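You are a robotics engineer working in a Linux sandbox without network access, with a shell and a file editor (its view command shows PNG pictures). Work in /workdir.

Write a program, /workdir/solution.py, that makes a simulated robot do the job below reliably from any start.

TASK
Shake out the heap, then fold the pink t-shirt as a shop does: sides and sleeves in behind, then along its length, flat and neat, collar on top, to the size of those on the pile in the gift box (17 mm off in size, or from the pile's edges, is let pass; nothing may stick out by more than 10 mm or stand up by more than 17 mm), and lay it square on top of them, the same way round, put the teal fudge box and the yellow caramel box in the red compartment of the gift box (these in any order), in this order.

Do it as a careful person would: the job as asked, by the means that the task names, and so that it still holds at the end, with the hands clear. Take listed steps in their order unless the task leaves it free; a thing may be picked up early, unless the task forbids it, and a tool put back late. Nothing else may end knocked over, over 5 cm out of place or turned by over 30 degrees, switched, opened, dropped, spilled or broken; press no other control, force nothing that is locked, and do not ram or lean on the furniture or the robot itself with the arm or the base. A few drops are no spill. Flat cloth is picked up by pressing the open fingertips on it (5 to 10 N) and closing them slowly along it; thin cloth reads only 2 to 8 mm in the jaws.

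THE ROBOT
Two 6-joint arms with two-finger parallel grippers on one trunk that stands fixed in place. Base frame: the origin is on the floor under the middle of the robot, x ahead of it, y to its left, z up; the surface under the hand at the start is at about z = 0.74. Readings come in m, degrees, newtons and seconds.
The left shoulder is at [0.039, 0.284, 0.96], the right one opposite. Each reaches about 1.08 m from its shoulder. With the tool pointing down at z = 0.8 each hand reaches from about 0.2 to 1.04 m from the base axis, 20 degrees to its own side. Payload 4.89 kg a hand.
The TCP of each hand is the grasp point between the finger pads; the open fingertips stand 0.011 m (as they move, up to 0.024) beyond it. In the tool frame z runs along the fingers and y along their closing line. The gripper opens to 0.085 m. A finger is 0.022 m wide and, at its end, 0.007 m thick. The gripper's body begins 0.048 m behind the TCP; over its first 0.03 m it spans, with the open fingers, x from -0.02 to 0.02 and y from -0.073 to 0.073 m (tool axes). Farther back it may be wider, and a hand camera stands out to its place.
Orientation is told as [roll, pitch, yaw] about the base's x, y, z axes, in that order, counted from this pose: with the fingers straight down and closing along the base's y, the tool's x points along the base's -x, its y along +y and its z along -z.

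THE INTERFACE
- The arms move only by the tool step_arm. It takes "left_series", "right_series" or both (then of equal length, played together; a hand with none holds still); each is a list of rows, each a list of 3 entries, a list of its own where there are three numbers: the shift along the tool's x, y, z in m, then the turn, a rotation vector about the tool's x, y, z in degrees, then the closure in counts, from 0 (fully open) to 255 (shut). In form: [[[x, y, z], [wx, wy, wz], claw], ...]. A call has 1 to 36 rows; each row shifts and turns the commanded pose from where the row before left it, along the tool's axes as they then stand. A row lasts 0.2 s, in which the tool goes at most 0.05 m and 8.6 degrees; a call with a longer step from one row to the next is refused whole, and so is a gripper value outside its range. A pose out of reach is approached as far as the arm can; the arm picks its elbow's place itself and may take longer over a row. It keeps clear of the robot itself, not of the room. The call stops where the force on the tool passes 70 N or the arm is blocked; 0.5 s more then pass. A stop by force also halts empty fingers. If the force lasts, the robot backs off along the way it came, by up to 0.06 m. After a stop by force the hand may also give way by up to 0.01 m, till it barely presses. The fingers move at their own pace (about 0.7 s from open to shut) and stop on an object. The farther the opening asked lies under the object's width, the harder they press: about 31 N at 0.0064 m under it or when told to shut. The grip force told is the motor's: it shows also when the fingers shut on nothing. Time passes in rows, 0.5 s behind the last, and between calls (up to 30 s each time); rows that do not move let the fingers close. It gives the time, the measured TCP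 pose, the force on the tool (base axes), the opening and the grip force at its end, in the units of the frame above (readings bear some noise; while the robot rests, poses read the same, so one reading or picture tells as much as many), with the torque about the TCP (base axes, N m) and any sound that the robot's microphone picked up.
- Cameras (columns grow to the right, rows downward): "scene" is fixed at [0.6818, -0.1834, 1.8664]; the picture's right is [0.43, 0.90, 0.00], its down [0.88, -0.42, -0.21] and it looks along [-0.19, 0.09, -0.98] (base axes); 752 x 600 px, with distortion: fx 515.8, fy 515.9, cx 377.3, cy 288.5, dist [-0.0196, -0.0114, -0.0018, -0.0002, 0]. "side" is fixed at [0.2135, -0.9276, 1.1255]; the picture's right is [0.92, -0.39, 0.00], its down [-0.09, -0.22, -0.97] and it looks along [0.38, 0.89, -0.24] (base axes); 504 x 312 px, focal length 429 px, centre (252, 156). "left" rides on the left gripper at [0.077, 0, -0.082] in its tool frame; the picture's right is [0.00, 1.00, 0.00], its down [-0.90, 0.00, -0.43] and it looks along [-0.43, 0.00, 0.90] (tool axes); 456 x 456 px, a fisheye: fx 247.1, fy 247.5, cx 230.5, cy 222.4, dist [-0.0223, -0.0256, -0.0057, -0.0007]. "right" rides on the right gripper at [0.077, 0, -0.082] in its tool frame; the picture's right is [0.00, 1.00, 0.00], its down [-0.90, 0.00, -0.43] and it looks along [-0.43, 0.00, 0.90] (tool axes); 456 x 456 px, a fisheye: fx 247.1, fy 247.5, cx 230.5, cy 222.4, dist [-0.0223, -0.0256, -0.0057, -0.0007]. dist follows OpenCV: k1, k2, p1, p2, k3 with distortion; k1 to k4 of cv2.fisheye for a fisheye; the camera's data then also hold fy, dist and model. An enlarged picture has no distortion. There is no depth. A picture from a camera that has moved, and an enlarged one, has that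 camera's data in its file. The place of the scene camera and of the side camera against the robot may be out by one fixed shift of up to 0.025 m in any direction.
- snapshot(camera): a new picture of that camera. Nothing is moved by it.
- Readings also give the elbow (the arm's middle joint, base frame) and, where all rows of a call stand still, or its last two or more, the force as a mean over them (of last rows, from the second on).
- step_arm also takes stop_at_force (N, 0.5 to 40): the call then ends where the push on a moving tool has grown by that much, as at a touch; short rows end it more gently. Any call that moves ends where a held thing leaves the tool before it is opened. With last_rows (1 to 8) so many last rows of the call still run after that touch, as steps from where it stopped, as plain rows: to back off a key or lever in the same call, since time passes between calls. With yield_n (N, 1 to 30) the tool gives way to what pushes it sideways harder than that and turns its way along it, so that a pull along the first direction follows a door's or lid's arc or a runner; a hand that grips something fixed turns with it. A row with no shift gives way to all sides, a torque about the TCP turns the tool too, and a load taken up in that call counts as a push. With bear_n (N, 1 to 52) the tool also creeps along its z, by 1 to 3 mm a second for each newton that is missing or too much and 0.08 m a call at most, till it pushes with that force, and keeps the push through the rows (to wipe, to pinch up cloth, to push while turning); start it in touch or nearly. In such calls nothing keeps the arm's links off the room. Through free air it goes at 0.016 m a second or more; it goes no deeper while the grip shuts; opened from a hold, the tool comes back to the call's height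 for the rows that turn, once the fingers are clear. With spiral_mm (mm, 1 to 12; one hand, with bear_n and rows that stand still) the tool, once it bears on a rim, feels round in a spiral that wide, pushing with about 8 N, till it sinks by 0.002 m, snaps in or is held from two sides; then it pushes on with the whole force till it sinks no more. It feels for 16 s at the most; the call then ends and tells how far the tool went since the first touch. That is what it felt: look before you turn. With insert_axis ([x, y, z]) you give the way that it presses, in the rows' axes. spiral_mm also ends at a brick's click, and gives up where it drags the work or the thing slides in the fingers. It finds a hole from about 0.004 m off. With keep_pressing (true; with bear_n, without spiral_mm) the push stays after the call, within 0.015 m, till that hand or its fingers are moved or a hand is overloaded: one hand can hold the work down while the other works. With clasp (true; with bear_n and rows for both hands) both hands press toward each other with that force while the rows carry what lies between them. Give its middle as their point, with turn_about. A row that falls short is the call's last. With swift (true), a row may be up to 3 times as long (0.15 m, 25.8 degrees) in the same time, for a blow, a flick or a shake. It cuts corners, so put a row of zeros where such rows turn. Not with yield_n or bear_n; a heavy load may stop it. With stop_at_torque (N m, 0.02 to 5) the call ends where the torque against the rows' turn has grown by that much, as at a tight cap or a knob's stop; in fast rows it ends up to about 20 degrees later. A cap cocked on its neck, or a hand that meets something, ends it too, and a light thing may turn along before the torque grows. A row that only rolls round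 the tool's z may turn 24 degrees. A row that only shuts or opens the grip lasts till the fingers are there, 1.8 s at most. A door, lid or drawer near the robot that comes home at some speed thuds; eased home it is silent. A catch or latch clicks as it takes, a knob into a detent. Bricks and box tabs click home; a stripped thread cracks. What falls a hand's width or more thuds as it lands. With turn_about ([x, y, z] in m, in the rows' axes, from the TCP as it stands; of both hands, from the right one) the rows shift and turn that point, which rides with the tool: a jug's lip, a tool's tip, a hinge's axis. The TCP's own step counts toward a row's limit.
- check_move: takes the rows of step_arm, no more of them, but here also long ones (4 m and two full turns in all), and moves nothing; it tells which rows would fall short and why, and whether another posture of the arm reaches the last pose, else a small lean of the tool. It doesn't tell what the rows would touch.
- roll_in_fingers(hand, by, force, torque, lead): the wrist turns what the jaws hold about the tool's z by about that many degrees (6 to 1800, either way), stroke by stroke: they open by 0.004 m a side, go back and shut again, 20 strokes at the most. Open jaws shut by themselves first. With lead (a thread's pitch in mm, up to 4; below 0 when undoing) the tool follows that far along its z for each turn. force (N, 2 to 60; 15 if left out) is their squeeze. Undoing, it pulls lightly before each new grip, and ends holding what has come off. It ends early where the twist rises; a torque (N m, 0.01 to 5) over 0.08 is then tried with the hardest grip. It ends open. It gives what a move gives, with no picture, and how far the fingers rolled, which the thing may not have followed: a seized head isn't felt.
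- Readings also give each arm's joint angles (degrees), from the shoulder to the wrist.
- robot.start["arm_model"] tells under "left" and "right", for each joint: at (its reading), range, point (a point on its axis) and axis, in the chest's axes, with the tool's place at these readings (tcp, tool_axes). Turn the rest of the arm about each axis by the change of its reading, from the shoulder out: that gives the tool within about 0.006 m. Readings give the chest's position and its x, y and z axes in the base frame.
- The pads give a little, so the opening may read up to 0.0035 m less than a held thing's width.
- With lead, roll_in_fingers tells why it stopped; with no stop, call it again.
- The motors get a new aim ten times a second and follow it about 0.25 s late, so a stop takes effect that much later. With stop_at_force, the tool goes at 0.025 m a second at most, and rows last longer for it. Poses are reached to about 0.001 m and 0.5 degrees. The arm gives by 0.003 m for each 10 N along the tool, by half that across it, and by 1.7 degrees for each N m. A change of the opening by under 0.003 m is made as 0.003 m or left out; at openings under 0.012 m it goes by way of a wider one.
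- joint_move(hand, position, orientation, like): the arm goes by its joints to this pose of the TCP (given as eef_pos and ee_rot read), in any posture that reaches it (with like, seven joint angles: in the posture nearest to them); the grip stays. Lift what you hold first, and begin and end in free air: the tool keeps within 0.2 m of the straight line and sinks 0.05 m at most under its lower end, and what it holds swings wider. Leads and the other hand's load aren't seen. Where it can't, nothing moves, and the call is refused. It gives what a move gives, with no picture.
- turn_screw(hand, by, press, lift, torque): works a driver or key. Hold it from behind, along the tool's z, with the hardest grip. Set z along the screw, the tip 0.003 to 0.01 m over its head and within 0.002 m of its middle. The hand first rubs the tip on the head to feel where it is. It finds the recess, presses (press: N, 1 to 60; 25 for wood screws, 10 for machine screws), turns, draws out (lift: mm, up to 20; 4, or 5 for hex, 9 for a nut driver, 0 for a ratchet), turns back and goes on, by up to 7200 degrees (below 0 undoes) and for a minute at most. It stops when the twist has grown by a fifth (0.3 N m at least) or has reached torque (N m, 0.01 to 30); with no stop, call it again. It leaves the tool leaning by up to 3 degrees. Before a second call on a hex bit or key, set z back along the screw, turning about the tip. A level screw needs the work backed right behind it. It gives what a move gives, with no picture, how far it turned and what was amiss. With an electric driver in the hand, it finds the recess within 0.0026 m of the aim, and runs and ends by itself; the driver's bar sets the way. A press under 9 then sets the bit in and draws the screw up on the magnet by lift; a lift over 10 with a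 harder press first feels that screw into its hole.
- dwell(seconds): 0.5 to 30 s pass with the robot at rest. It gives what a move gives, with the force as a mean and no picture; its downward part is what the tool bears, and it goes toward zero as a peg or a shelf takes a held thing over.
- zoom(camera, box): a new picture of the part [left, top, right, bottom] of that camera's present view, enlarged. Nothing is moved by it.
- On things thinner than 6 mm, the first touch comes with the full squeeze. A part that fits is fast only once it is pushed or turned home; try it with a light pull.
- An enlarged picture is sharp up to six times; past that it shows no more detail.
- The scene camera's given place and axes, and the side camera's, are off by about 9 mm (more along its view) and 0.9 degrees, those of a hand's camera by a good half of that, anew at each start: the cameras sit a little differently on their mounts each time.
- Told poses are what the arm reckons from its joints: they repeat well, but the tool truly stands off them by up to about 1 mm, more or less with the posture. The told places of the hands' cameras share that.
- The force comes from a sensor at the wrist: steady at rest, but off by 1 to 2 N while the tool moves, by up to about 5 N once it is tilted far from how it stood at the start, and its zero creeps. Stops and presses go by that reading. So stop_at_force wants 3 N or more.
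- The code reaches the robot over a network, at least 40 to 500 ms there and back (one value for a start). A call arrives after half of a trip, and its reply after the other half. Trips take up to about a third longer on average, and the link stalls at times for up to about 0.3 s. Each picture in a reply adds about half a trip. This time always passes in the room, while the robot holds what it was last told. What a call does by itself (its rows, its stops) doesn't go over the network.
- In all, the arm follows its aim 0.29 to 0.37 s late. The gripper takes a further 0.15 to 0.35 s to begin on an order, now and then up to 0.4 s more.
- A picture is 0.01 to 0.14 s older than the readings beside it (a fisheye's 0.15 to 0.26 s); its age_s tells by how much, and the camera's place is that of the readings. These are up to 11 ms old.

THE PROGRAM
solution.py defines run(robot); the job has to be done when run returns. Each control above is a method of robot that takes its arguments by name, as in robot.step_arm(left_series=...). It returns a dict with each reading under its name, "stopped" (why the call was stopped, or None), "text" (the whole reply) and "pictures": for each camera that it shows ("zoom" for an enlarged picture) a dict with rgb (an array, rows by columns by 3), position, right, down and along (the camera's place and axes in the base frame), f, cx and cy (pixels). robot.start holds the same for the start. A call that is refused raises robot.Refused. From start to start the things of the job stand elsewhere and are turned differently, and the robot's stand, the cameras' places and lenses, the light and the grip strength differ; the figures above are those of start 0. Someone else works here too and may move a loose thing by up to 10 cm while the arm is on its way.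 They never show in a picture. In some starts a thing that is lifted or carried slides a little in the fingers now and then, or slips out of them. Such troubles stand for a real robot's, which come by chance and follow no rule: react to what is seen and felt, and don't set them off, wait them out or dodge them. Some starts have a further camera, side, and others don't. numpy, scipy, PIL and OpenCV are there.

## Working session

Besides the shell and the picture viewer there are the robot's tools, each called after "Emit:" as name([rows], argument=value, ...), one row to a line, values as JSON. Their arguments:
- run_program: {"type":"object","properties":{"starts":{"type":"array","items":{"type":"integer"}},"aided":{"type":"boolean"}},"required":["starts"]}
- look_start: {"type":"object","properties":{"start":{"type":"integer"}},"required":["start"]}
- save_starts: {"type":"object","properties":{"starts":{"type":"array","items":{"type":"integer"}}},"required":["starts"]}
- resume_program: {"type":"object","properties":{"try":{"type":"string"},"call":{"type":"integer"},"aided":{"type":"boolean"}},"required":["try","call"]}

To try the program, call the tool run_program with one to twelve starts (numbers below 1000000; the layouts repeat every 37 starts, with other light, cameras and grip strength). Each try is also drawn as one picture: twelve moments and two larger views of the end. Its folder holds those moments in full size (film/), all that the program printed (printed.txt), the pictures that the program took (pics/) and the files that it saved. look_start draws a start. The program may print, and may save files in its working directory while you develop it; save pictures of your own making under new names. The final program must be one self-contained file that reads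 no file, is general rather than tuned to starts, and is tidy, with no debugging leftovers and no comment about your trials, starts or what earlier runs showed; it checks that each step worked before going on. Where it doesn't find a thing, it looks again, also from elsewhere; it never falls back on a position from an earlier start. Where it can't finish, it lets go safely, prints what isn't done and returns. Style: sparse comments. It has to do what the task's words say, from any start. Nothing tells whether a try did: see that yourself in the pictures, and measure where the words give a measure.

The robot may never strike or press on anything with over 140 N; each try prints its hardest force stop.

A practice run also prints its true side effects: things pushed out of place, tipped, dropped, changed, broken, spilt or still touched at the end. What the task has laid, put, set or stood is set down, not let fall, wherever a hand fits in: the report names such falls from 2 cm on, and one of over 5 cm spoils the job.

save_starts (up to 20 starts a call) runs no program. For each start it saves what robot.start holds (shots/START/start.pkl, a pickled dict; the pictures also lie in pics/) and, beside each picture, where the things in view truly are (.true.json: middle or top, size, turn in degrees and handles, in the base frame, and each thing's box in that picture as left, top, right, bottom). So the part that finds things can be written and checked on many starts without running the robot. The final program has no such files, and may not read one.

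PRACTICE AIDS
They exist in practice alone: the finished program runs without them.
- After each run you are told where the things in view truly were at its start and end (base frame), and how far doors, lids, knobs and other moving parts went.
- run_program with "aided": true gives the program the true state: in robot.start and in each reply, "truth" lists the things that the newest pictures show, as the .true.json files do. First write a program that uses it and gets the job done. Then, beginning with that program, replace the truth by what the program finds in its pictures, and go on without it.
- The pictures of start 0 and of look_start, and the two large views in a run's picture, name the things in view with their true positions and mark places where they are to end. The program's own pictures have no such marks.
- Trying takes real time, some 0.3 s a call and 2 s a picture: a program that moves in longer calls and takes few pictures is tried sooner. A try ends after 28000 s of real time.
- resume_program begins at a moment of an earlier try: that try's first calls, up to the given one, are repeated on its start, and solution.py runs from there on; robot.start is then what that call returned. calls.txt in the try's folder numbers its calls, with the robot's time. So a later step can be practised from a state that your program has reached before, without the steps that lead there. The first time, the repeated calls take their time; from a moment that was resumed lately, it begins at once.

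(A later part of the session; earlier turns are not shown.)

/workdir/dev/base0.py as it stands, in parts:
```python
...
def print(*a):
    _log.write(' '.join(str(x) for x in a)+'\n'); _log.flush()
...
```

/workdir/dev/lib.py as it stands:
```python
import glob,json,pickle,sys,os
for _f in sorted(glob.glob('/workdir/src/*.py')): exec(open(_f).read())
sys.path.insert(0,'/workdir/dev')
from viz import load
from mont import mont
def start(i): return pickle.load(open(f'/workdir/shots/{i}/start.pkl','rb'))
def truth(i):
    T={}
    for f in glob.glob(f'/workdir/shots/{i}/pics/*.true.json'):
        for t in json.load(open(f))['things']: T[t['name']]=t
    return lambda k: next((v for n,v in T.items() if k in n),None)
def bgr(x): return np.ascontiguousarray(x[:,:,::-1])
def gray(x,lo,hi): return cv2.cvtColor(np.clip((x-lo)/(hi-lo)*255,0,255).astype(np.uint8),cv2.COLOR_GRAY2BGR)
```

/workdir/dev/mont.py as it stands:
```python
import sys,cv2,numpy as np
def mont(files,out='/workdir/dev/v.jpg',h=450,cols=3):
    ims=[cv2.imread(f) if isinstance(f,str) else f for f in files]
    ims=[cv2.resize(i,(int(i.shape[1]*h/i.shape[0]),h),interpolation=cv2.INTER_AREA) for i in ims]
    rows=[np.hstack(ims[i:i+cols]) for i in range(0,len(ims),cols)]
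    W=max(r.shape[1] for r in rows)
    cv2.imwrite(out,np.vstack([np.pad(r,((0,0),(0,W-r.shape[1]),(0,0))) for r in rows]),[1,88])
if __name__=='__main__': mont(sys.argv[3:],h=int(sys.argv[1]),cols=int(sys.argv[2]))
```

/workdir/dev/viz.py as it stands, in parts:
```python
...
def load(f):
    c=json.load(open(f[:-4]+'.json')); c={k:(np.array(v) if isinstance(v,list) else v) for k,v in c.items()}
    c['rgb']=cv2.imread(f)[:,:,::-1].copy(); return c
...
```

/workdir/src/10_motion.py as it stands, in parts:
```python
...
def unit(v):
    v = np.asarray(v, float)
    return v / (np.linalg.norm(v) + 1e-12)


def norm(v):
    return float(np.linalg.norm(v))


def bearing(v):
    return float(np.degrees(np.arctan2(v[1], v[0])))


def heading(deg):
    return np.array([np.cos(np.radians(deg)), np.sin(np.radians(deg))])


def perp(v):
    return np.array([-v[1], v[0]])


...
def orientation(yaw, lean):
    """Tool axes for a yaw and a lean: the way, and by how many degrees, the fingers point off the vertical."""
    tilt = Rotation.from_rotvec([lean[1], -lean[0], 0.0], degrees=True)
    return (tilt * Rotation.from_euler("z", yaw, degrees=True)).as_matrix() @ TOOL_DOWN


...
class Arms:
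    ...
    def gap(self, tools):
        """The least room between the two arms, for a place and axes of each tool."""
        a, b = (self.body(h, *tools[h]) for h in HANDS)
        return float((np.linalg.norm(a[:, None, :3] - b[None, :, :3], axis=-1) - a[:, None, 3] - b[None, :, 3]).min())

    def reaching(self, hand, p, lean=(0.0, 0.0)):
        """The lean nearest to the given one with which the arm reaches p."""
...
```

View /workdir/dev/v.jpg

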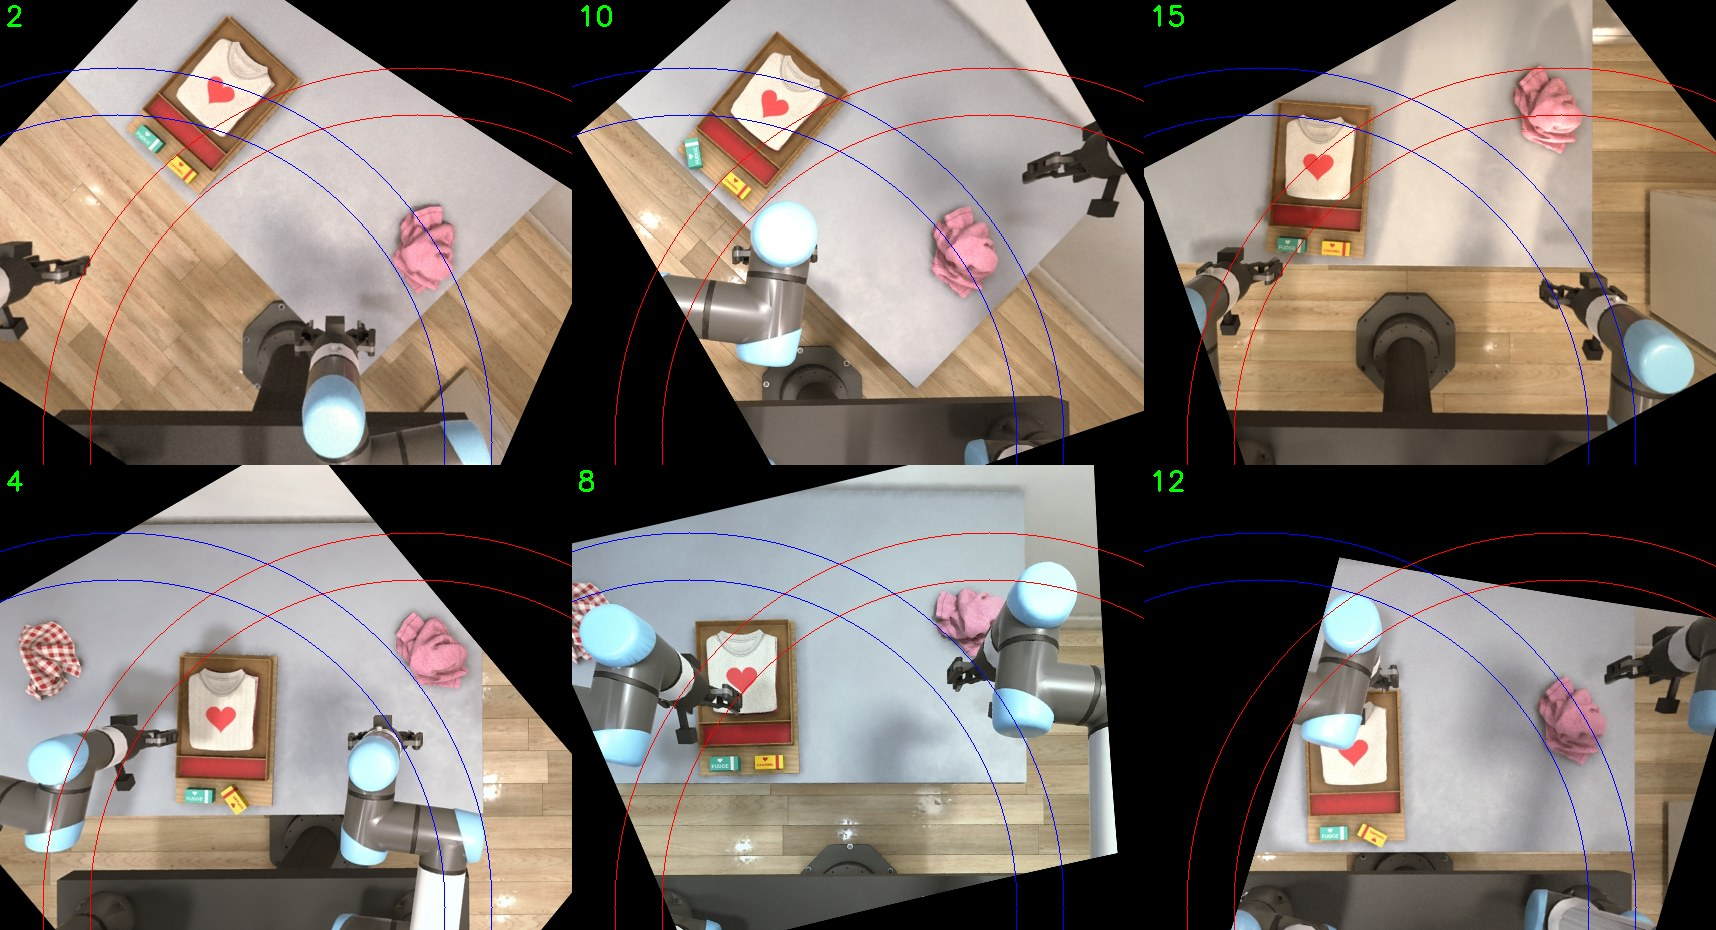

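```bash
cd /workdir; for r in 008_start1 009_start4 010_start7 011_start1 011_start5 011_start7 011_start9 011_start19; do echo == $r; grep -E "^\{|    T " runs/$r/log.txt | tail -6 | cut -c1-600; done; python3 - <<'E'
import json
for t in json.load(open('/workdir/shots/0/pics/000_scene.true.json'))['things']: print(t)
E
```

```text
== 008_start1
    T [[0.487, -0.19, 0.862], [0.602, -0.199, 0.87], [0.583, -0.107, 0.818], [0.494, -0.049, 0.836]] [0.546, -0.159, 0.822] 0.14 1.075
    T [[0.649, 0.346, 0.841], [0.657, 0.21, 0.849], [0.672, 0.248, 0.801], [0.76, 0.281, 0.791]] [0.664, 0.276, 0.801] 0.13 1.051
    T [[0.632, 0.361, 0.795], [0.646, 0.229, 0.795], [0.671, 0.25, 0.8], [0.703, 0.312, 0.815]] [0.647, 0.279, 0.797] 0.27 0.87
    T [[0.632, 0.361, 0.795], [0.646, 0.229, 0.796], [0.671, 0.25, 0.8], [0.703, 0.312, 0.814]] [0.647, 0.279, 0.797] 0.27 0.869
    T [[0.632, 0.361, 0.795], [0.646, 0.229, 0.796], [0.671, 0.25, 0.8], [0.703, 0.312, 0.814]] [0.647, 0.279, 0.797] 0.27 0.869
{'name': 'pink t-shirt', 'centre': [0.587, 0.287, 0.817], 'corners': [[0.447, 0.288, 0.821], [0.546, 0.171, 0.826], [0.689, 0.228, 0.818], [0.669, 0.376, 0.803]], 'top_z': 0.869, 'own_corners': [[0.632, 0.361, 0.795], [0.646, 0.229, 0.796], [0.671, 0.25, 0.8], [0.703, 0.312, 0.814]], 'lies_open': 0.27, 'neck': [0.647, 0.279, 0.797]}
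== 009_start4
    T [[0.685, -0.226, 0.742], [0.656, -0.535, 0.742], [0.365, -0.593, 0.747], [0.369, -0.111, 0.755]] [0.43, -0.356, 0.742] 0.76 0.768
    T [[0.683, -0.227, 0.742], [0.656, -0.536, 0.742], [0.365, -0.593, 0.747], [0.369, -0.111, 0.755]] [0.43, -0.356, 0.742] 0.76 0.768
    T [[0.687, -0.234, 0.752], [0.651, -0.533, 0.752], [0.365, -0.593, 0.746], [0.375, -0.113, 0.756]] [0.43, -0.357, 0.742] 0.73 0.769
    T [[0.437, -0.346, 1.18], [0.689, -0.383, 1.185], [0.691, -0.379, 0.872], [0.42, -0.381, 0.886]] [0.527, -0.4, 0.809] 0.18 1.212
    T [[0.438, -0.348, 1.179], [0.69, -0.398, 1.183], [0.697, -0.399, 0.868], [0.413, -0.378, 0.886]] [0.523, -0.407, 0.808] 0.18 1.211
    T [[0.442, -0.301, 0.742], [0.698, -0.399, 0.75], [0.724, -0.393, 0.747], [0.393, -0.354, 0.747]] [0.537, -0.396, 0.743] 0.26 0.807
== 010_start7
    T [[0.444, -0.203, 0.759], [0.579, -0.221, 0.784], [0.568, -0.126, 0.751], [0.481, -0.111, 0.755]] [0.533, -0.247, 0.742] 0.26 0.801
    T [[0.531, -0.213, 0.891], [0.607, -0.171, 0.848], [0.596, -0.081, 0.819], [0.453, -0.102, 0.839]] [0.518, -0.155, 0.842] 0.15 1.078
    T [[0.694, 0.304, 0.863], [0.695, 0.25, 0.823], [0.773, 0.258, 0.788], [0.753, 0.387, 0.809]] [0.716, 0.331, 0.82] 0.13 1.051
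    T [[0.647, 0.301, 0.802], [0.698, 0.243, 0.803], [0.748, 0.283, 0.794], [0.739, 0.4, 0.792]] [0.714, 0.313, 0.796] 0.28 0.855
    T [[0.648, 0.301, 0.802], [0.699, 0.243, 0.803], [0.748, 0.283, 0.791], [0.739, 0.4, 0.789]] [0.714, 0.313, 0.795] 0.28 0.856
{'name': 'pink t-shirt', 'centre': [0.64, 0.315, 0.814], 'corners': [[0.507, 0.341, 0.811], [0.634, 0.187, 0.794], [0.76, 0.273, 0.79], [0.657, 0.419, 0.802]], 'top_z': 0.856, 'own_corners': [[0.648, 0.301, 0.802], [0.699, 0.243, 0.803], [0.748, 0.283, 0.791], [0.739, 0.4, 0.789]], 'lies_open': 0.28, 'neck': [0.714, 0.313, 0.795]}
== 011_start1
    T [[0.731, 0.319, 0.986], [0.737, 0.27, 0.999], [0.647, 0.309, 0.831], [0.627, 0.246, 0.813]] [0.591, 0.218, 0.795] 0.2 1.054
    T [[0.731, 0.319, 0.986], [0.737, 0.27, 0.999], [0.646, 0.308, 0.831], [0.627, 0.248, 0.809]] [0.591, 0.218, 0.795] 0.2 1.054
    T [[0.524, 0.314, 0.83], [0.51, 0.253, 0.842], [0.636, 0.319, 0.817], [0.627, 0.247, 0.802]] [0.591, 0.218, 0.795] 0.25 0.848
    T [[0.524, 0.314, 0.83], [0.51, 0.253, 0.842], [0.635, 0.319, 0.817], [0.627, 0.247, 0.802]] [0.591, 0.218, 0.795] 0.25 0.848
    T [[0.529, 0.312, 0.828], [0.527, 0.254, 0.841], [0.637, 0.318, 0.816], [0.628, 0.247, 0.802]] [0.591, 0.218, 0.795] 0.26 0.847
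{'name': 'pink t-shirt', 'centre': [0.573, 0.278, 0.81], 'corners': [[0.453, 0.367, 0.806], [0.461, 0.196, 0.809], [0.675, 0.183, 0.814], [0.631, 0.365, 0.811]], 'top_z': 0.847, 'own_corners': [[0.529, 0.312, 0.828], [0.527, 0.254, 0.841], [0.637, 0.318, 0.816], [0.628, 0.247, 0.802]], 'lies_open': 0.26, 'neck': [0.591, 0.218, 0.795]}
== 011_start5
    T [[0.678, 0.337, 0.889], [0.675, 0.207, 0.892], [0.708, 0.246, 0.899], [0.684, 0.187, 0.92]] [0.715, 0.227, 0.803] 0.1 1.06
    T [[0.676, 0.338, 0.889], [0.672, 0.208, 0.893], [0.704, 0.247, 0.899], [0.681, 0.187, 0.92]] [0.704, 0.228, 0.803] 0.09 1.06
    T [[0.614, 0.327, 0.775], [0.589, 0.213, 0.795], [0.603, 0.261, 0.807], [0.584, 0.209, 0.811]] [0.695, 0.227, 0.784] 0.33 0.835
    T [[0.614, 0.327, 0.775], [0.589, 0.213, 0.795], [0.603, 0.262, 0.807], [0.583, 0.209, 0.811]] [0.695, 0.227, 0.784] 0.33 0.835
    T [[0.614, 0.327, 0.774], [0.589, 0.213, 0.795], [0.604, 0.262, 0.808], [0.584, 0.209, 0.811]] [0.694, 0.227, 0.782] 0.35 0.829
{'name': 'pink t-shirt', 'centre': [0.555, 0.237, 0.806], 'corners': [[0.45, 0.15, 0.812], [0.675, 0.131, 0.784], [0.677, 0.325, 0.789], [0.476, 0.352, 0.805]], 'top_z': 0.829, 'own_corners': [[0.614, 0.327, 0.774], [0.589, 0.213, 0.795], [0.604, 0.262, 0.808], [0.584, 0.209, 0.811]], 'lies_open': 0.35, 'neck': [0.694, 0.227, 0.782]}
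== 011_start7
    T [[0.695, 0.363, 0.809], [0.753, 0.396, 1.061], [0.781, 0.31, 0.9], [0.716, 0.274, 0.797]] [0.763, 0.221, 0.787] 0.12 1.076
    T [[0.688, 0.361, 0.797], [0.518, 0.404, 0.835], [0.674, 0.305, 0.821], [0.72, 0.274, 0.795]] [0.746, 0.197, 0.779] 0.35 0.848
    T [[0.688, 0.361, 0.797], [0.518, 0.404, 0.835], [0.674, 0.305, 0.821], [0.72, 0.274, 0.795]] [0.746, 0.197, 0.779] 0.35 0.848
    T [[0.688, 0.361, 0.797], [0.518, 0.404, 0.835], [0.674, 0.305, 0.821], [0.72, 0.274, 0.795]] [0.746, 0.197, 0.779] 0.35 0.848
    T [[0.688, 0.361, 0.797], [0.494, 0.405, 0.778], [0.674, 0.305, 0.821], [0.72, 0.274, 0.795]] [0.746, 0.197, 0.778] 0.37 0.833
{'name': 'pink t-shirt', 'centre': [0.645, 0.297, 0.803], 'corners': [[0.487, 0.276, 0.805], [0.744, 0.186, 0.779], [0.777, 0.333, 0.782], [0.487, 0.41, 0.782]], 'top_z': 0.833, 'own_corners': [[0.688, 0.361, 0.797], [0.494, 0.405, 0.778], [0.674, 0.305, 0.821], [0.72, 0.274, 0.795]], 'lies_open': 0.37, 'neck': [0.746, 0.197, 0.778]}
== 011_start9
    T [[0.715, 0.273, 0.899], [0.722, 0.199, 0.907], [0.763, 0.287, 0.913], [0.737, 0.177, 0.916]] [0.764, 0.249, 0.804] 0.1 1.065
    T [[0.64, 0.283, 0.797], [0.628, 0.196, 0.799], [0.646, 0.296, 0.814], [0.632, 0.183, 0.797]] [0.745, 0.248, 0.794] 0.27 0.839
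    T [[0.639, 0.283, 0.797], [0.628, 0.196, 0.799], [0.646, 0.296, 0.814], [0.632, 0.183, 0.797]] [0.745, 0.248, 0.794] 0.27 0.839
    T [[0.639, 0.283, 0.797], [0.628, 0.196, 0.799], [0.646, 0.296, 0.814], [0.632, 0.183, 0.797]] [0.744, 0.248, 0.794] 0.27 0.839
    T [[0.64, 0.283, 0.796], [0.629, 0.196, 0.799], [0.648, 0.296, 0.813], [0.632, 0.183, 0.796]] [0.745, 0.249, 0.792] 0.3 0.838
{'name': 'pink t-shirt', 'centre': [0.596, 0.248, 0.81], 'corners': [[0.506, 0.329, 0.816], [0.496, 0.169, 0.815], [0.73, 0.172, 0.803], [0.733, 0.328, 0.796]], 'top_z': 0.838, 'own_corners': [[0.64, 0.283, 0.796], [0.629, 0.196, 0.799], [0.648, 0.296, 0.813], [0.632, 0.183, 0.796]], 'lies_open': 0.3, 'neck': [0.745, 0.249, 0.792]}
== 011_start19
    T [[0.673, 0.425, 0.911], [0.661, 0.253, 0.89], [0.694, 0.308, 0.886], [0.679, 0.263, 0.893]] [0.708, 0.286, 0.798] 0.1 1.061
    T [[0.586, 0.409, 0.754], [0.578, 0.255, 0.798], [0.619, 0.313, 0.807], [0.598, 0.269, 0.796]] [0.69, 0.288, 0.776] 0.32 0.834
    T [[0.586, 0.409, 0.754], [0.578, 0.255, 0.798], [0.619, 0.313, 0.807], [0.598, 0.269, 0.796]] [0.69, 0.288, 0.776] 0.32 0.834
    T [[0.586, 0.409, 0.754], [0.578, 0.255, 0.798], [0.618, 0.313, 0.807], [0.598, 0.269, 0.796]] [0.69, 0.288, 0.776] 0.32 0.834
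    T [[0.586, 0.409, 0.754], [0.579, 0.255, 0.797], [0.62, 0.313, 0.806], [0.598, 0.27, 0.796]] [0.689, 0.288, 0.774] 0.34 0.832
{'name': 'pink t-shirt', 'centre': [0.552, 0.299, 0.805], 'corners': [[0.447, 0.214, 0.819], [0.677, 0.203, 0.775], [0.686, 0.376, 0.797], [0.456, 0.398, 0.821]], 'top_z': 0.832, 'own_corners': [[0.586, 0.409, 0.754], [0.579, 0.255, 0.797], [0.62, 0.313, 0.806], [0.598, 0.27, 0.796]], 'lies_open': 0.34, 'neck': [0.689, 0.288, 0.774]}
{'name': 'pink t-shirt', 'centre': [0.827, -0.43, 0.772], 'corners': [[0.738, -0.514, 0.743], [0.79, -0.537, 0.744], [0.938, -0.367, 0.748], [0.858, -0.326, 0.742]], 'top_z': 0.851, 'own_corners': [[0.842, -0.508, 0.741], [0.825, -0.437, 0.741], [0.919, -0.368, 0.741], [0.758, -0.495, 0.741]], 'lies_open': 0.21, 'neck': [0.839, -0.344, 0.745], 'box': [239, 471, 351, 568]}
{'name': 'teal fudge box', 'centre': [0.43, 0.329, 0.76], 'size': [0.075, 0.036, 0.024], 'yaw': -94.0, 'tilt': 0, 'foot_top_z': [0.748, 0.772], 'box': [514, 185, 553, 213]}
{'name': 'red compartment of the gift box', 'top': [0.505, 0.264, 0.752], 'size': [0.242, 0.056], 'yaw': -94.0}
{'name': 'yellow caramel box', 'centre': [0.409, 0.198, 0.76], 'size': [0.075, 0.036, 0.024], 'yaw': -90.0, 'tilt': 0, 'foot_top_z': [0.748, 0.772], 'box': [458, 199, 497, 229]}
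{'name': 'folded white t-shirt', 'centre': [0.668, 0.252, 0.783], 'size': [0.189, 0.229, 0.021], 'yaw': -93.0, 'tilt': 0, 'foot_top_z': [0.773, 0.794], 'box': [501, 247, 615, 361]}
{'name': 'folded red t-shirt', 'centre': [0.674, 0.249, 0.762], 'size': [0.189, 0.229, 0.021], 'yaw': -94.0, 'tilt': 0, 'foot_top_z': [0.75, 0.774], 'box': [501, 277, 601, 363]}
{'name': 'brown gift box', 'centre': [0.641, 0.255, 0.762], 'size': [0.25, 0.335, 0.028], 'yaw': -94.0, 'tilt': 0, 'foot_top_z': [0.748, 0.776], 'box': [466, 206, 639, 388]}
{'name': 'present board', 'centre': [0.608, 0.257, 0.744], 'size': [0.27, 0.42, 0.008], 'yaw': -94.0, 'tilt': 0, 'foot_top_z': [0.74, 0.748], 'box': [449, 180, 639, 395]}
```

```bash
cd /workdir; ls runs/008_start1 runs/009_start4 runs/010_start7 | tr '\n' ' '; cat runs/011_start1/printed.txt | tail -20; sed -n 1,200p runs/011_start11/log.txt | cut -c1-200
```

```text
runs/008_start1: calls.txt film film.png log.txt pics plan_a.png plan_b.png plan_c.png plan_d.png plan_e.png plan_f.png printed.txt solution.py  runs/009_start4: calls.txt film film.png log.txt pics plan_a.png plan_b.png printed.txt solution.py  runs/010_start7: calls.txt film film.png log.txt pics plan_a.png plan_b.png plan_c.png plan_d.png plan_e.png plan_f.png printed.txt solution.py var 5
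  gap 0.41
[1] step_arm n=4 {'swift': True} wall 2 t=1.6
     right [0.7605, -0.2926, 0.903] [0.1, 0.3, 36.5] [0.3, 0.3, 0.9] 0.04 0.1
    T [[0.642, -0.38, 0.741], [0.654, -0.308, 0.741], [0.767, -0.282, 0.741], [0.57, -0.334, 0.741]] [0.704, -0.228, 0.745] 0.21 0.851
  gap 0.45
[2] step_arm n=5 {} wall 9 t=3.3
     right [0.7617, -0.2932, 0.7663] [0.0, 0.0, 36.4] [-0.7, 0.1, 6.4] 0.0403 0.9
    T [[0.642, -0.38, 0.741], [0.654, -0.308, 0.741], [0.767, -0.278, 0.741], [0.57, -0.334, 0.741]] [0.704, -0.228, 0.745] 0.21 0.851
[3] step_arm n=1 {'bear_n': 7} wall 27 t=5.0
     right [0.7618, -0.2924, 0.7677] [0.0, -0.3, 36.4] [0.7, 1.2, 6.9] 0.0029 33.8
    T [[0.642, -0.38, 0.741], [0.658, -0.308, 0.741], [0.773, -0.284, 0.747], [0.57, -0.334, 0.741]] [0.705, -0.227, 0.745] 0.21 0.849
  gap 0.352
[4] step_arm n=19 {'swift': True} wall 84 t=10.4
     left [0.4462, 0.3561, 1.0396] [-0.1, 0.2, 4.0] [0.2, 0.2, 0.1] 0.0851 0.1
     right [0.6104, -0.1126, 1.36] [3.8, 1.6, -85.8] [0.5, -0.3, -0.9] 0.0026 33.9
    T [[0.636, -0.151, 0.86], [0.675, -0.082, 1.016], [0.613, -0.127, 1.339], [0.582, -0.055, 0.892]] [0.532, -0.115, 1.135] 0.1 1.355
  gap 0.248
[5] step_arm n=20 {} wall 136 t=15.2
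     right [0.5708, -0.456, 0.7889] [3.7, 1.7, -85.9] [-0.3, 0.2, 0.4] 0.0026 34.2
    T [[0.641, -0.042, 0.742], [0.63, -0.167, 0.742], [0.572, -0.47, 0.768], [0.627, -0.013, 0.753]] [0.517, -0.234, 0.742] 0.35 0.785
  gap 0.352
[6] step_arm n=5 {'swift': True} wall 158 t=17.8
     left [0.5998, 0.0184, 1.07] [0.1, -0.2, 4.0] [-0.5, -0.3, 0.5] 0.0851 0.1
    T [[0.641, -0.043, 0.742], [0.631, -0.168, 0.742], [0.572, -0.47, 0.768], [0.627, -0.014, 0.753]] [0.517, -0.235, 0.742] 0.35 0.785
[7] zoom n=0 {'camera': 'left', 'box': [70, 0, 390, 320]} wall 162 t=None
[8] zoom n=0 {'camera': 'scene', 'box': [109, 79, 423, 394]} wall 165 t=None
    T [[0.641, -0.043, 0.742], [0.631, -0.168, 0.742], [0.572, -0.471, 0.768], [0.627, -0.014, 0.753]] [0.517, -0.235, 0.742] 0.35 0.785
  gap 0.308
[9] step_arm n=7 {'swift': True} wall 191 t=21.2
     left [0.6259, -0.017, 0.8612] [-0.3, 0.1, -116.3] [0.1, 0.4, 0.8] 0.0403 0.0
    T [[0.641, -0.043, 0.742], [0.631, -0.168, 0.742], [0.573, -0.47, 0.768], [0.627, -0.014, 0.753]] [0.517, -0.235, 0.742] 0.35 0.785
  gap 0.302
[10] step_arm n=4 {} wall 203 t=22.7
     left [0.6264, -0.016, 0.7655] [-0.3, 0.1, -116.3] [0.0, 0.0, 1.9] 0.0403 0.2
    T [[0.641, -0.043, 0.741], [0.631, -0.168, 0.742], [0.573, -0.47, 0.768], [0.627, -0.016, 0.751]] [0.517, -0.235, 0.742] 0.35 0.784
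[11] step_arm n=1 {'bear_n': 7} wall 217 t=24.5
     left [0.6269, -0.0165, 0.7665] [-0.2, 0.1, -116.3] [-0.6, 0.1, 6.3] 0.0029 34.0
    T [[0.626, -0.038, 0.741], [0.63, -0.168, 0.742], [0.572, -0.47, 0.768], [0.628, -0.014, 0.758]] [0.517, -0.234, 0.742] 0.35 0.784
  gap 0.252
[12] step_arm n=9 {'swift': True} wall 243 t=27.0
     left [0.5389, 0.0137, 1.2088] [0.0, -0.2, -86.2] [-0.1, -0.3, -0.8] 0.0029 33.9
     right [0.5689, -0.3863, 1.2096] [0.1, -0.2, -85.8] [0.4, 0.2, -0.5] 0.0026 33.8
    T [[0.52, -0.05, 0.855], [0.573, -0.345, 0.863], [0.57, -0.401, 1.189], [0.539, 0.016, 1.2]] [0.498, -0.199, 1.066] 0.23 1.204
  gap 0.323
[13] step_arm n=2 {'stop_at_force': 3} wall 262 t=29.9
     left [0.5362, 0.0561, 1.2092] [0.1, -0.2, -86.0] [0.2, -1.8, 0.0] 0.0029 34.2
     right [0.5714, -0.4301, 1.2096] [-0.1, 0.2, -86.0] [0.3, 1.9, -0.4] 0.0026 34.0
     > stopped in row 2 (right hand): the force on the tool changed by as much as was asked; the commanded pose now lies on the row's line, as far along as the tool got
    T [[0.549, -0.053, 0.886], [0.558, -0.344, 0.896], [0.573, -0.445, 1.189], [0.536, 0.058, 1.2]] [0.527, -0.199, 1.121] 0.15 1.204
span 0.4754727069282956
  gap 0.328
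[14] step_arm n=5 {'swift': True} wall 278 t=31.8
     left [0.5377, 0.0497, 1.2302] [-0.2, 0.3, -86.1] [0.1, -0.9, 0.4] 0.0029 33.9
     right [0.5702, -0.4246, 1.2301] [-0.1, 0.1, -86.1] [-0.1, 0.7, 0.3] 0.0026 33.8
    T [[0.55, -0.053, 0.902], [0.562, -0.347, 0.912], [0.571, -0.44, 1.209], [0.537, 0.052, 1.221]] [0.515, -0.2, 1.132] 0.17 1.225
  gap 0.297
[15] step_arm n=20 {} wall 317 t=36.5
     left [0.349, 0.0361, 0.7696] [0.1, -0.1, -85.8] [0.4, -1.1, 1.2] 0.0029 33.5
     right [0.3813, -0.4384, 0.7707] [0.1, -0.3, -86.0] [1.2, 1.2, 1.6] 0.0026 34.0
    T [[0.658, -0.044, 0.751], [0.669, -0.353, 0.742], [0.382, -0.454, 0.75], [0.349, 0.038, 0.761]] [0.428, -0.206, 0.742] 0.75 0.767
  gap 0.291
[16] step_arm n=10 {'swift': True} wall 330 t=40.8
     left [0.4542, 0.2555, 1.0403] [0.1, 0.1, 3.7] [-0.7, 0.1, 0.1] 0.04 0.0
     right [0.6046, -0.186, 1.1602] [-0.1, 0.1, 3.8] [0.0, 0.5, 0.2] 0.0851 0.2
    T [[0.659, -0.041, 0.75], [0.663, -0.353, 0.742], [0.384, -0.441, 0.747], [0.337, 0.036, 0.753]] [0.426, -0.2, 0.742] 0.76 0.766
[17] zoom n=0 {'camera': 'right', 'box': [70, 0, 390, 320]} wall 332 t=None
[18] zoom n=0 {'camera': 'scene', 'box': [122, 103, 434, 383]} wall 334 t=None
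[19] zoom n=0 {'camera': 'side', 'box': [147, 164, 463, 312]} wall 335 t=None
hem [ 0.65946085 -0.04555844] [ 0.66505458 -0.35492184] 0.3094139621930464
  gap 0.125
[20] step_arm n=6 {'swift': True} wall 338 t=44.3
     left [0.6462, -0.0617, 0.8638] [0.2, -0.1, -88.6] [-0.1, 0.0, 0.1] 0.04 0.2
     right [0.6514, -0.334, 0.8616] [0.1, 0.3, -88.5] [-0.2, -0.9, 0.3] 0.04 0.1
  gap 0.126
[21] step_arm n=4 {} wall 348 t=46.7
     left [0.6447, -0.0644, 0.7648] [0.1, -0.1, -88.6] [-0.2, 1.2, 4.2] 0.04 0.5
     right [0.6494, -0.3383, 0.7654] [0.0, 0.4, -88.6] [-0.2, 0.4, 3.2] 0.0403 0.2
    T [[0.658, -0.04, 0.747], [0.663, -0.354, 0.743], [0.384, -0.441, 0.747], [0.337, 0.036, 0.753]] [0.426, -0.2, 0.742] 0.76 0.766
[22] step_arm n=1 {'bear_n': 7} wall 362 t=48.5
     left [0.6446, -0.0655, 0.7665] [0.1, -0.3, -88.7] [-1.5, -0.8, 8.1] 0.0032 34.0
     right [0.6492, -0.3382, 0.7669] [0.0, 0.3, -88.6] [-0.4, 0.2, 6.3] 0.0032 33.7
    T [[0.654, -0.048, 0.747], [0.65, -0.352, 0.745], [0.384, -0.44, 0.747], [0.346, 0.035, 0.753]] [0.428, -0.201, 0.742] 0.75 0.765
  gap 0.127
[23] step_arm n=7 {} wall 379 t=50.6
     left [0.8471, -0.0477, 0.7717] [0.4, -0.2, -86.1] [-0.2, -0.7, 0.9] 0.0032 33.8
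     right [0.867, -0.3235, 0.7722] [0.2, -0.1, -86.3] [-0.1, -0.5, 0.2] 0.0032 33.6
    T [[0.856, -0.03, 0.752], [0.868, -0.337, 0.75], [0.567, -0.44, 0.746], [0.54, 0.032, 0.754]] [0.466, -0.216, 0.742] 0.93 0.766
  gap 0.129
[24] step_arm n=10 {'swift': True} wall 395 t=55.2
     left [0.4522, 0.2561, 1.0404] [0.1, -0.1, 4.0] [-0.2, 0.2, 0.2] 0.0403 0.0
     right [0.6936, -0.1782, 1.1597] [0.1, 0.1, 4.0] [-0.1, -0.1, -0.6] 0.0848 0.1
    T [[0.86, -0.025, 0.742], [0.878, -0.336, 0.743], [0.567, -0.44, 0.746], [0.54, 0.032, 0.755]] [0.466, -0.216, 0.742] 0.95 0.759
[25] zoom n=0 {'camera': 'right', 'box': [70, 0, 390, 320]} wall 397 t=None
[26] zoom n=0 {'camera': 'scene', 'box': [77, 116, 386, 393]} wall 399 t=None
[27] zoom n=0 {'camera': 'side', 'box': [199, 164, 504, 312]} wall 399 t=None
```

```bash
cd /workdir; grep -E "    T |zoom|width|^L |flat" runs/011_start1/log.txt | sed -n 14,75p | cut -c1-170; python3 dev/mont.py 300 2 runs/011_start1/side_{028,034,038,044,048,074}.png
```

```text
    T [[0.426, -0.039, 0.743], [0.459, -0.345, 0.752], [0.742, -0.414, 0.743], [0.723, 0.083, 0.762]] [0.657, -0.174, 0.748] 0.73 0.764
    T [[0.427, -0.038, 0.743], [0.46, -0.345, 0.752], [0.735, -0.406, 0.741], [0.721, 0.076, 0.761]] [0.656, -0.174, 0.746] 0.73 0.765
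[17] zoom n=0 {'camera': 'right', 'box': [70, 0, 390, 320]} wall 320 t=None
[18] zoom n=0 {'camera': 'scene', 'box': [246, 31, 578, 329]} wall 322 t=None
[19] zoom n=0 {'camera': 'side', 'box': [138, 140, 425, 312]} wall 322 t=None
    T [[0.427, -0.038, 0.742], [0.461, -0.347, 0.752], [0.735, -0.406, 0.741], [0.721, 0.076, 0.761]] [0.656, -0.174, 0.746] 0.73 0.765
    T [[0.438, -0.038, 0.743], [0.472, -0.34, 0.751], [0.729, -0.407, 0.741], [0.708, 0.073, 0.76]] [0.644, -0.177, 0.746] 0.71 0.77
    T [[0.394, -0.261, 1.201], [0.703, -0.233, 1.203], [0.75, -0.22, 0.875], [0.413, -0.343, 0.87]] [0.554, -0.257, 0.792] 0.14 1.221
    T [[0.375, 0.086, 0.748], [0.682, 0.102, 0.754], [0.785, -0.177, 0.749], [0.315, -0.222, 0.748]] [0.56, -0.292, 0.748] 0.9 0.772
    T [[0.373, 0.085, 0.749], [0.678, 0.117, 0.757], [0.785, -0.177, 0.749], [0.315, -0.221, 0.748]] [0.56, -0.292, 0.747] 0.92 0.764
[27] zoom n=0 {'camera': 'right', 'box': [70, 0, 390, 320]} wall 436 t=None
[28] zoom n=0 {'camera': 'scene', 'box': [222, 44, 557, 346]} wall 438 t=None
[29] zoom n=0 {'camera': 'side', 'box': [142, 131, 416, 294]} wall 439 t=None
flat [0.36700564 0.10108858] [0.6818922  0.13060892] 0.3162672920173695 L 0.421570625116226 fits [array([-0.06599484,  0.15142231]), array([-0.02601344, -0.16822691])] ti
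    T [[0.373, 0.085, 0.749], [0.678, 0.117, 0.754], [0.785, -0.178, 0.745], [0.315, -0.221, 0.748]] [0.56, -0.292, 0.747] 0.92 0.763
    T [[0.387, 0.095, 0.75], [0.671, 0.12, 0.757], [0.774, -0.176, 0.745], [0.317, -0.212, 0.751]] [0.568, -0.287, 0.748] 0.91 0.76
    T [[0.385, 0.094, 0.75], [0.597, 0.117, 0.762], [0.521, -0.187, 0.751], [0.317, -0.212, 0.751]] [0.567, -0.288, 0.743] 0.68 0.768
[34] zoom n=0 {'camera': 'scene', 'box': [203, 53, 539, 356]} wall 546 t=None
[35] zoom n=0 {'camera': 'side', 'box': [149, 127, 412, 285]} wall 550 t=None
    T [[0.385, 0.094, 0.75], [0.597, 0.117, 0.762], [0.521, -0.187, 0.75], [0.317, -0.212, 0.751]] [0.567, -0.288, 0.743] 0.68 0.768
    T [[0.385, 0.094, 0.75], [0.578, 0.12, 0.77], [0.507, -0.175, 0.759], [0.317, -0.212, 0.751]] [0.567, -0.288, 0.743] 0.69 0.773
[37] zoom n=0 {'camera': 'right', 'box': [70, 0, 390, 320]} wall 571 t=None
[38] zoom n=0 {'camera': 'scene', 'box': [222, 44, 557, 346]} wall 573 t=None
[39] zoom n=0 {'camera': 'side', 'box': [142, 131, 416, 294]} wall 573 t=None
    T [[0.387, 0.096, 0.752], [0.578, 0.121, 0.77], [0.507, -0.175, 0.759], [0.317, -0.213, 0.748]] [0.567, -0.288, 0.743] 0.69 0.773
    T [[0.396, 0.099, 0.752], [0.561, 0.119, 0.768], [0.495, -0.175, 0.76], [0.324, -0.21, 0.75]] [0.553, -0.29, 0.743] 0.68 0.773
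    T [[0.473, 0.103, 0.759], [0.563, 0.119, 0.768], [0.511, -0.174, 0.757], [0.574, -0.199, 0.767]] [0.553, -0.29, 0.742] 0.48 0.778
[44] zoom n=0 {'camera': 'scene', 'box': [203, 53, 539, 356]} wall 644 t=None
[45] zoom n=0 {'camera': 'side', 'box': [149, 127, 412, 285]} wall 648 t=None
    T [[0.496, 0.113, 0.765], [0.563, 0.119, 0.768], [0.508, -0.173, 0.757], [0.592, -0.185, 0.768]] [0.553, -0.29, 0.742] 0.49 0.775
[47] zoom n=0 {'camera': 'right', 'box': [70, 0, 390, 320]} wall 668 t=None
[48] zoom n=0 {'camera': 'scene', 'box': [222, 44, 557, 346]} wall 670 t=None
[49] zoom n=0 {'camera': 'side', 'box': [142, 131, 416, 294]} wall 671 t=None
width at -0.02 -0.083 0.1
width at -0.1 -0.085 0.101
width at -0.2 -0.083 0.098
width at -0.3 -0.082 0.095
width at -0.38 -0.077 0.091
L 0.44798986299811844 0.029356302670527176
    T [[0.497, 0.116, 0.754], [0.562, 0.119, 0.767], [0.508, -0.173, 0.757], [0.592, -0.185, 0.768]] [0.553, -0.29, 0.742] 0.49 0.771
    T [[0.497, 0.115, 0.754], [0.555, 0.12, 0.763], [0.508, -0.173, 0.757], [0.592, -0.185, 0.768]] [0.553, -0.29, 0.742] 0.49 0.772
[54] zoom n=0 {'camera': 'scene', 'box': [311, 83, 531, 281]} wall 721 t=None
[55] zoom n=0 {'camera': 'side', 'box': [179, 174, 373, 290]} wall 722 t=None
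[57] zoom n=0 {'camera': 'left', 'box': [70, 0, 390, 320]} wall 729 t=None
[58] zoom n=0 {'camera': 'scene', 'box': [300, 82, 524, 284]} wall 731 t=None
[59] zoom n=0 {'camera': 'side', 'box': [181, 163, 373, 278]} wall 732 t=None
    T [[0.495, 0.114, 0.758], [0.555, 0.121, 0.761], [0.508, -0.173, 0.757], [0.592, -0.185, 0.768]] [0.553, -0.29, 0.742] 0.49 0.771
    T [[0.495, 0.082, 0.779], [0.563, 0.107, 0.762], [0.508, -0.154, 0.757], [0.594, -0.166, 0.765]] [0.554, -0.272, 0.742] 0.44 0.785
    T [[0.503, -0.011, 1.009], [0.556, -0.007, 1.016], [0.494, -0.066, 0.848], [0.545, -0.109, 0.809]] [0.529, -0.095, 0.742] 0.12 1.073
[64] zoom n=0 {'camera': 'scene', 'box': [188, 16, 516, 311]} wall 825 t=None
    T [[0.503, -0.012, 1.008], [0.556, -0.008, 1.015], [0.492, -0.073, 0.846], [0.516, -0.135, 0.809]] [0.529, -0.096, 0.742] 0.12 1.073
[65] zoom n=0 {'camera': 'side', 'box': [166, 56, 400, 196]} wall 830 t=None
    T [[0.503, -0.012, 1.008], [0.556, -0.007, 1.015], [0.492, -0.072, 0.843], [0.525, -0.127, 0.808]] [0.529, -0.096, 0.742] 0.13 1.073
    T [[0.731, 0.319, 0.987], [0.738, 0.27, 0.999], [0.647, 0.309, 0.831], [0.627, 0.246, 0.813]] [0.591, 0.218, 0.795] 0.2 1.055
[67] zoom n=0 {'camera': 'scene', 'box': [0, 38, 264, 314]} wall 877 t=None
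    T [[0.731, 0.319, 0.986], [0.737, 0.27, 0.999], [0.647, 0.309, 0.831], [0.627, 0.246, 0.813]] [0.591, 0.218, 0.795] 0.2 1.054
[68] zoom n=0 {'camera': 'side', 'box': [258, 36, 428, 138]} wall 880 t=None
    T [[0.731, 0.319, 0.986], [0.737, 0.27, 0.999], [0.646, 0.308, 0.831], [0.627, 0.248, 0.809]] [0.591, 0.218, 0.795] 0.2 1.054
    T [[0.524, 0.314, 0.83], [0.51, 0.253, 0.842], [0.636, 0.319, 0.817], [0.627, 0.247, 0.802]] [0.591, 0.218, 0.795] 0.25 0.848
[70] zoom n=0 {'camera': 'scene', 'box': [37, 149, 275, 362]} wall 924 t=None
[71] zoom n=0 {'camera': 'side', 'box': [239, 78, 371, 158]} wall 929 t=None
    T [[0.524, 0.314, 0.83], [0.51, 0.253, 0.842], [0.635, 0.319, 0.817], [0.627, 0.247, 0.802]] [0.591, 0.218, 0.795] 0.25 0.848
```

View /workdir/dev/v.jpg

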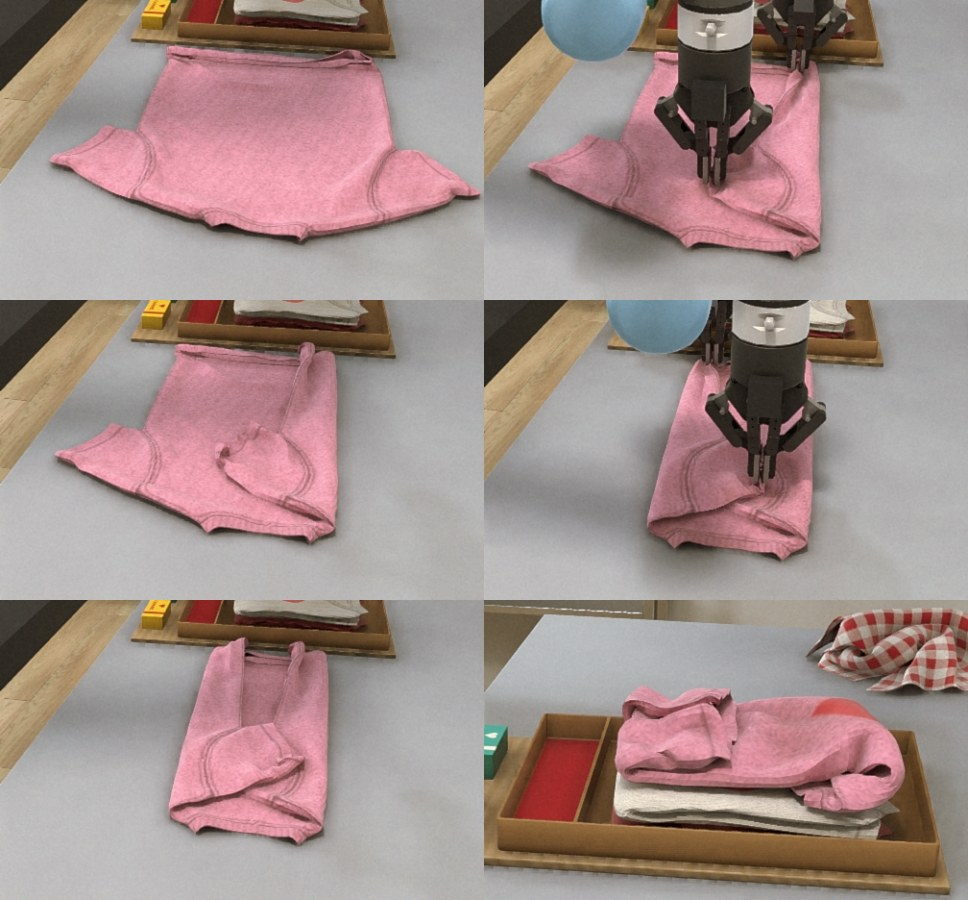

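```bash
cd /workdir; cat > /tmp/t2.py <<'E'
exec(open('/workdir/dev/lib.py').read())
class R: start=start(0)
A=Arms(R)
P=lambda xy,z: np.array([xy[0],xy[1],0.74+z])
def need(h,xy,z=0.024):
    return norm(A.reaching(h,P(xy,z)))
for i in range(20):
    T=truth(i); cp=T('compart'); a=cp['yaw']+90; f=heading(a); l=perp(f); bc=np.array(cp['top'][:2])+0.104*f
    ta=-45 if a<-20 else 0; tf=heading(ta); tl=perp(tf)
    edge=(bc@tf)-0.235
    out=[]
    for rot in (0,-10,-20):
        d=heading(ta+rot); n=perp(d)
        # place neck
        best=None
        neck=tf*(edge+0.025)+tl*(bc@tl-0.40)
        for it in range(3):
            pts=np.array([neck+0.105*d+0.245*n,neck+0.105*d-0.245*n,neck+0.055*n,neck-0.055*n,neck+0.42*d+0.155*n,neck+0.045*d-0.13*n])
            neck=neck+tf*max(edge+0.015-(pts@tf).min(), 0.33-neck[0])
            neck=neck+tl*(-0.155-((pts-bc)@l).max())
        S=lambda u,v: neck+u*d+v*n
        r=[need('left',S(0.40,0.14)),need('left',S(0.11,-0.225)),need('left',S(0.40,-0.14)),need('left',S(0.405,0.06))]
        gaps=[]
        for ln in (0,20,35,50):
            g=[]
            for t in np.linspace(0,1,7):
                pl=P(S(0.11,-0.089-0.136*np.cos(t*np.pi)),0.024+0.11*np.sin(t*np.pi)); pr=P(S(0.40,-0.089-0.05*np.cos(t*np.pi)),0.024+0.04*np.sin(t*np.pi))
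                rad=unit(pl[:2]-A.base['left'][:2]); le=A.reaching('left',pl,ln*rad)
                g.append(A.gap({'left':(pl,orientation(bearing(rad),le)),'right':(pr,orientation(ta+rot,A.reaching('right',pr)))}))
            gaps.append(min(g))
        out.append(f"rot{rot} lean {np.round(r).astype(int)} gap {np.round(np.array(gaps)*100).astype(int)}")
    print(i,bc.round(2),' | '.join(out))
E
python3 /tmp/t2.py
```

```text
0 [0.61 0.26] rot0 lean [ 0  0 25  0] gap [ 0  7 10 13] | rot-10 lean [ 0  0 32  3] gap [ 2  8 10 13] | rot-20 lean [ 3  0 34 10] gap [ 6  9 11 13]
1 [0.5  0.28] rot0 lean [ 0  0 10  0] gap [ 1  8 10 13] | rot-10 lean [ 0  0 13  0] gap [ 4  8 10 13] | rot-20 lean [ 0  0 12  0] gap [ 6  7 10 12]
2 [1.   0.14] rot0 lean [80  0 39 45] gap [ 9 16 17 17] | rot-10 lean [80  0 32 80] gap [10 17 17 17] | rot-20 lean [80  0 22 80] gap [12 16 16 16]
3 [0.56 0.26] rot0 lean [ 0  0 20  0] gap [ 0  7  9 12] | rot-10 lean [ 0  0 25  0] gap [ 3  8  9 12] | rot-20 lean [ 0  0 24  2] gap [ 6  7  9 12]
4 [0.56 0.12] rot0 lean [ 0 23 80  5] gap [0 4 7 9] | rot-10 lean [ 4 18 80 17] gap [2 5 6 8] | rot-20 lean [15 10 80 26] gap [3 4 5 7]
5 [0.51 0.25] rot0 lean [ 0  0 14  0] gap [ 1  8 10 12] | rot-10 lean [ 0  0 19  0] gap [ 3  7  9 11] | rot-20 lean [ 0  0 20  0] gap [ 4  6  8 11]
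6 [0.61 0.21] rot0 lean [ 0  9 45  2] gap [-1  5  8 11] | rot-10 lean [ 2  4 80 12] gap [ 1  7  9 11] | rot-20 lean [11  0 80 19] gap [ 4  8  9 11]
7 [0.56 0.32] rot0 lean [0 0 4 0] gap [ 2  9 12 14] | rot-10 lean [0 0 8 0] gap [ 5 10 12 15] | rot-20 lean [0 0 9 0] gap [ 8 10 12 16]
8 [0.65 0.22] rot0 lean [ 0 10 80  7] gap [-1  4  7 11] | rot-10 lean [ 7  4 80 17] gap [ 1  6  9 12] | rot-20 lean [16  0 80 25] gap [ 4  8 10 13]
9 [0.56 0.25] rot0 lean [ 0  0 16  0] gap [ 1  7 10 13] | rot-10 lean [ 0  0 23  0] gap [ 3  8 10 12] | rot-20 lean [ 0  0 25  2] gap [ 6  7  9 12]
10 [0.93 0.22] rot0 lean [10  0  6  8] gap [10 17 17 17] | rot-10 lean [15  0  2 10] gap [11 17 17 17] | rot-20 lean [18  0  0 10] gap [13 15 16 16]
11 [0.5  0.26] rot0 lean [ 0  0 14  0] gap [ 1  8 10 12] | rot-10 lean [ 0  0 17  0] gap [ 4  7  9 12] | rot-20 lean [ 0  0 17  0] gap [ 5  7  9 11]
12 [0.45 0.18] rot0 lean [ 0  6 31  0] gap [-1  6  8 10] | rot-10 lean [ 0  1 37  2] gap [2 6 7 9] | rot-20 lean [ 0  0 37  7] gap [3 5 5 8]
13 [0.46 0.19] rot0 lean [ 0  4 28  0] gap [ 0  6  8 10] | rot-10 lean [ 0  0 36  2] gap [2 6 7 9] | rot-20 lean [ 0  0 40  8] gap [3 4 5 7]
14 [0.45 0.23] rot0 lean [ 0  0 20  0] gap [ 0  7  9 12] | rot-10 lean [ 0  0 25  0] gap [ 3  7  8 10] | rot-20 lean [ 0  0 26  1] gap [4 5 7 9]
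15 [0.8  0.25] rot0 lean [28 26 80 49] gap [0 0 2 3] | rot-10 lean [80 19 80 80] gap [-1  0  1  2] | rot-20 lean [80 10 80 80] gap [2 3 5 8]
16 [0.5  0.18] rot0 lean [ 0  7 32  0] gap [-1  6  7 10] | rot-10 lean [ 0  2 40  3] gap [1 6 7 9] | rot-20 lean [ 0  0 40  8] gap [3 4 5 7]
17 [0.65 0.26] rot0 lean [ 0  1 37  2] gap [-1  5  8 12] | rot-10 lean [ 3  0 49 12] gap [ 2  6 10 13] | rot-20 lean [12  0 52 19] gap [ 5  9 12 14]
18 [0.55 0.27] rot0 lean [ 0  0 10  0] gap [ 1  8 11 13] | rot-10 lean [ 0  0 15  0] gap [ 4  8 10 13] | rot-20 lean [ 0  0 17  0] gap [ 6  8 10 13]
19 [0.51 0.31] rot0 lean [0 0 3 0] gap [ 2  9 12 14] | rot-10 lean [0 0 7 0] gap [ 5  9 11 14] | rot-20 lean [0 0 7 0] gap [ 7  9 11 14]
```

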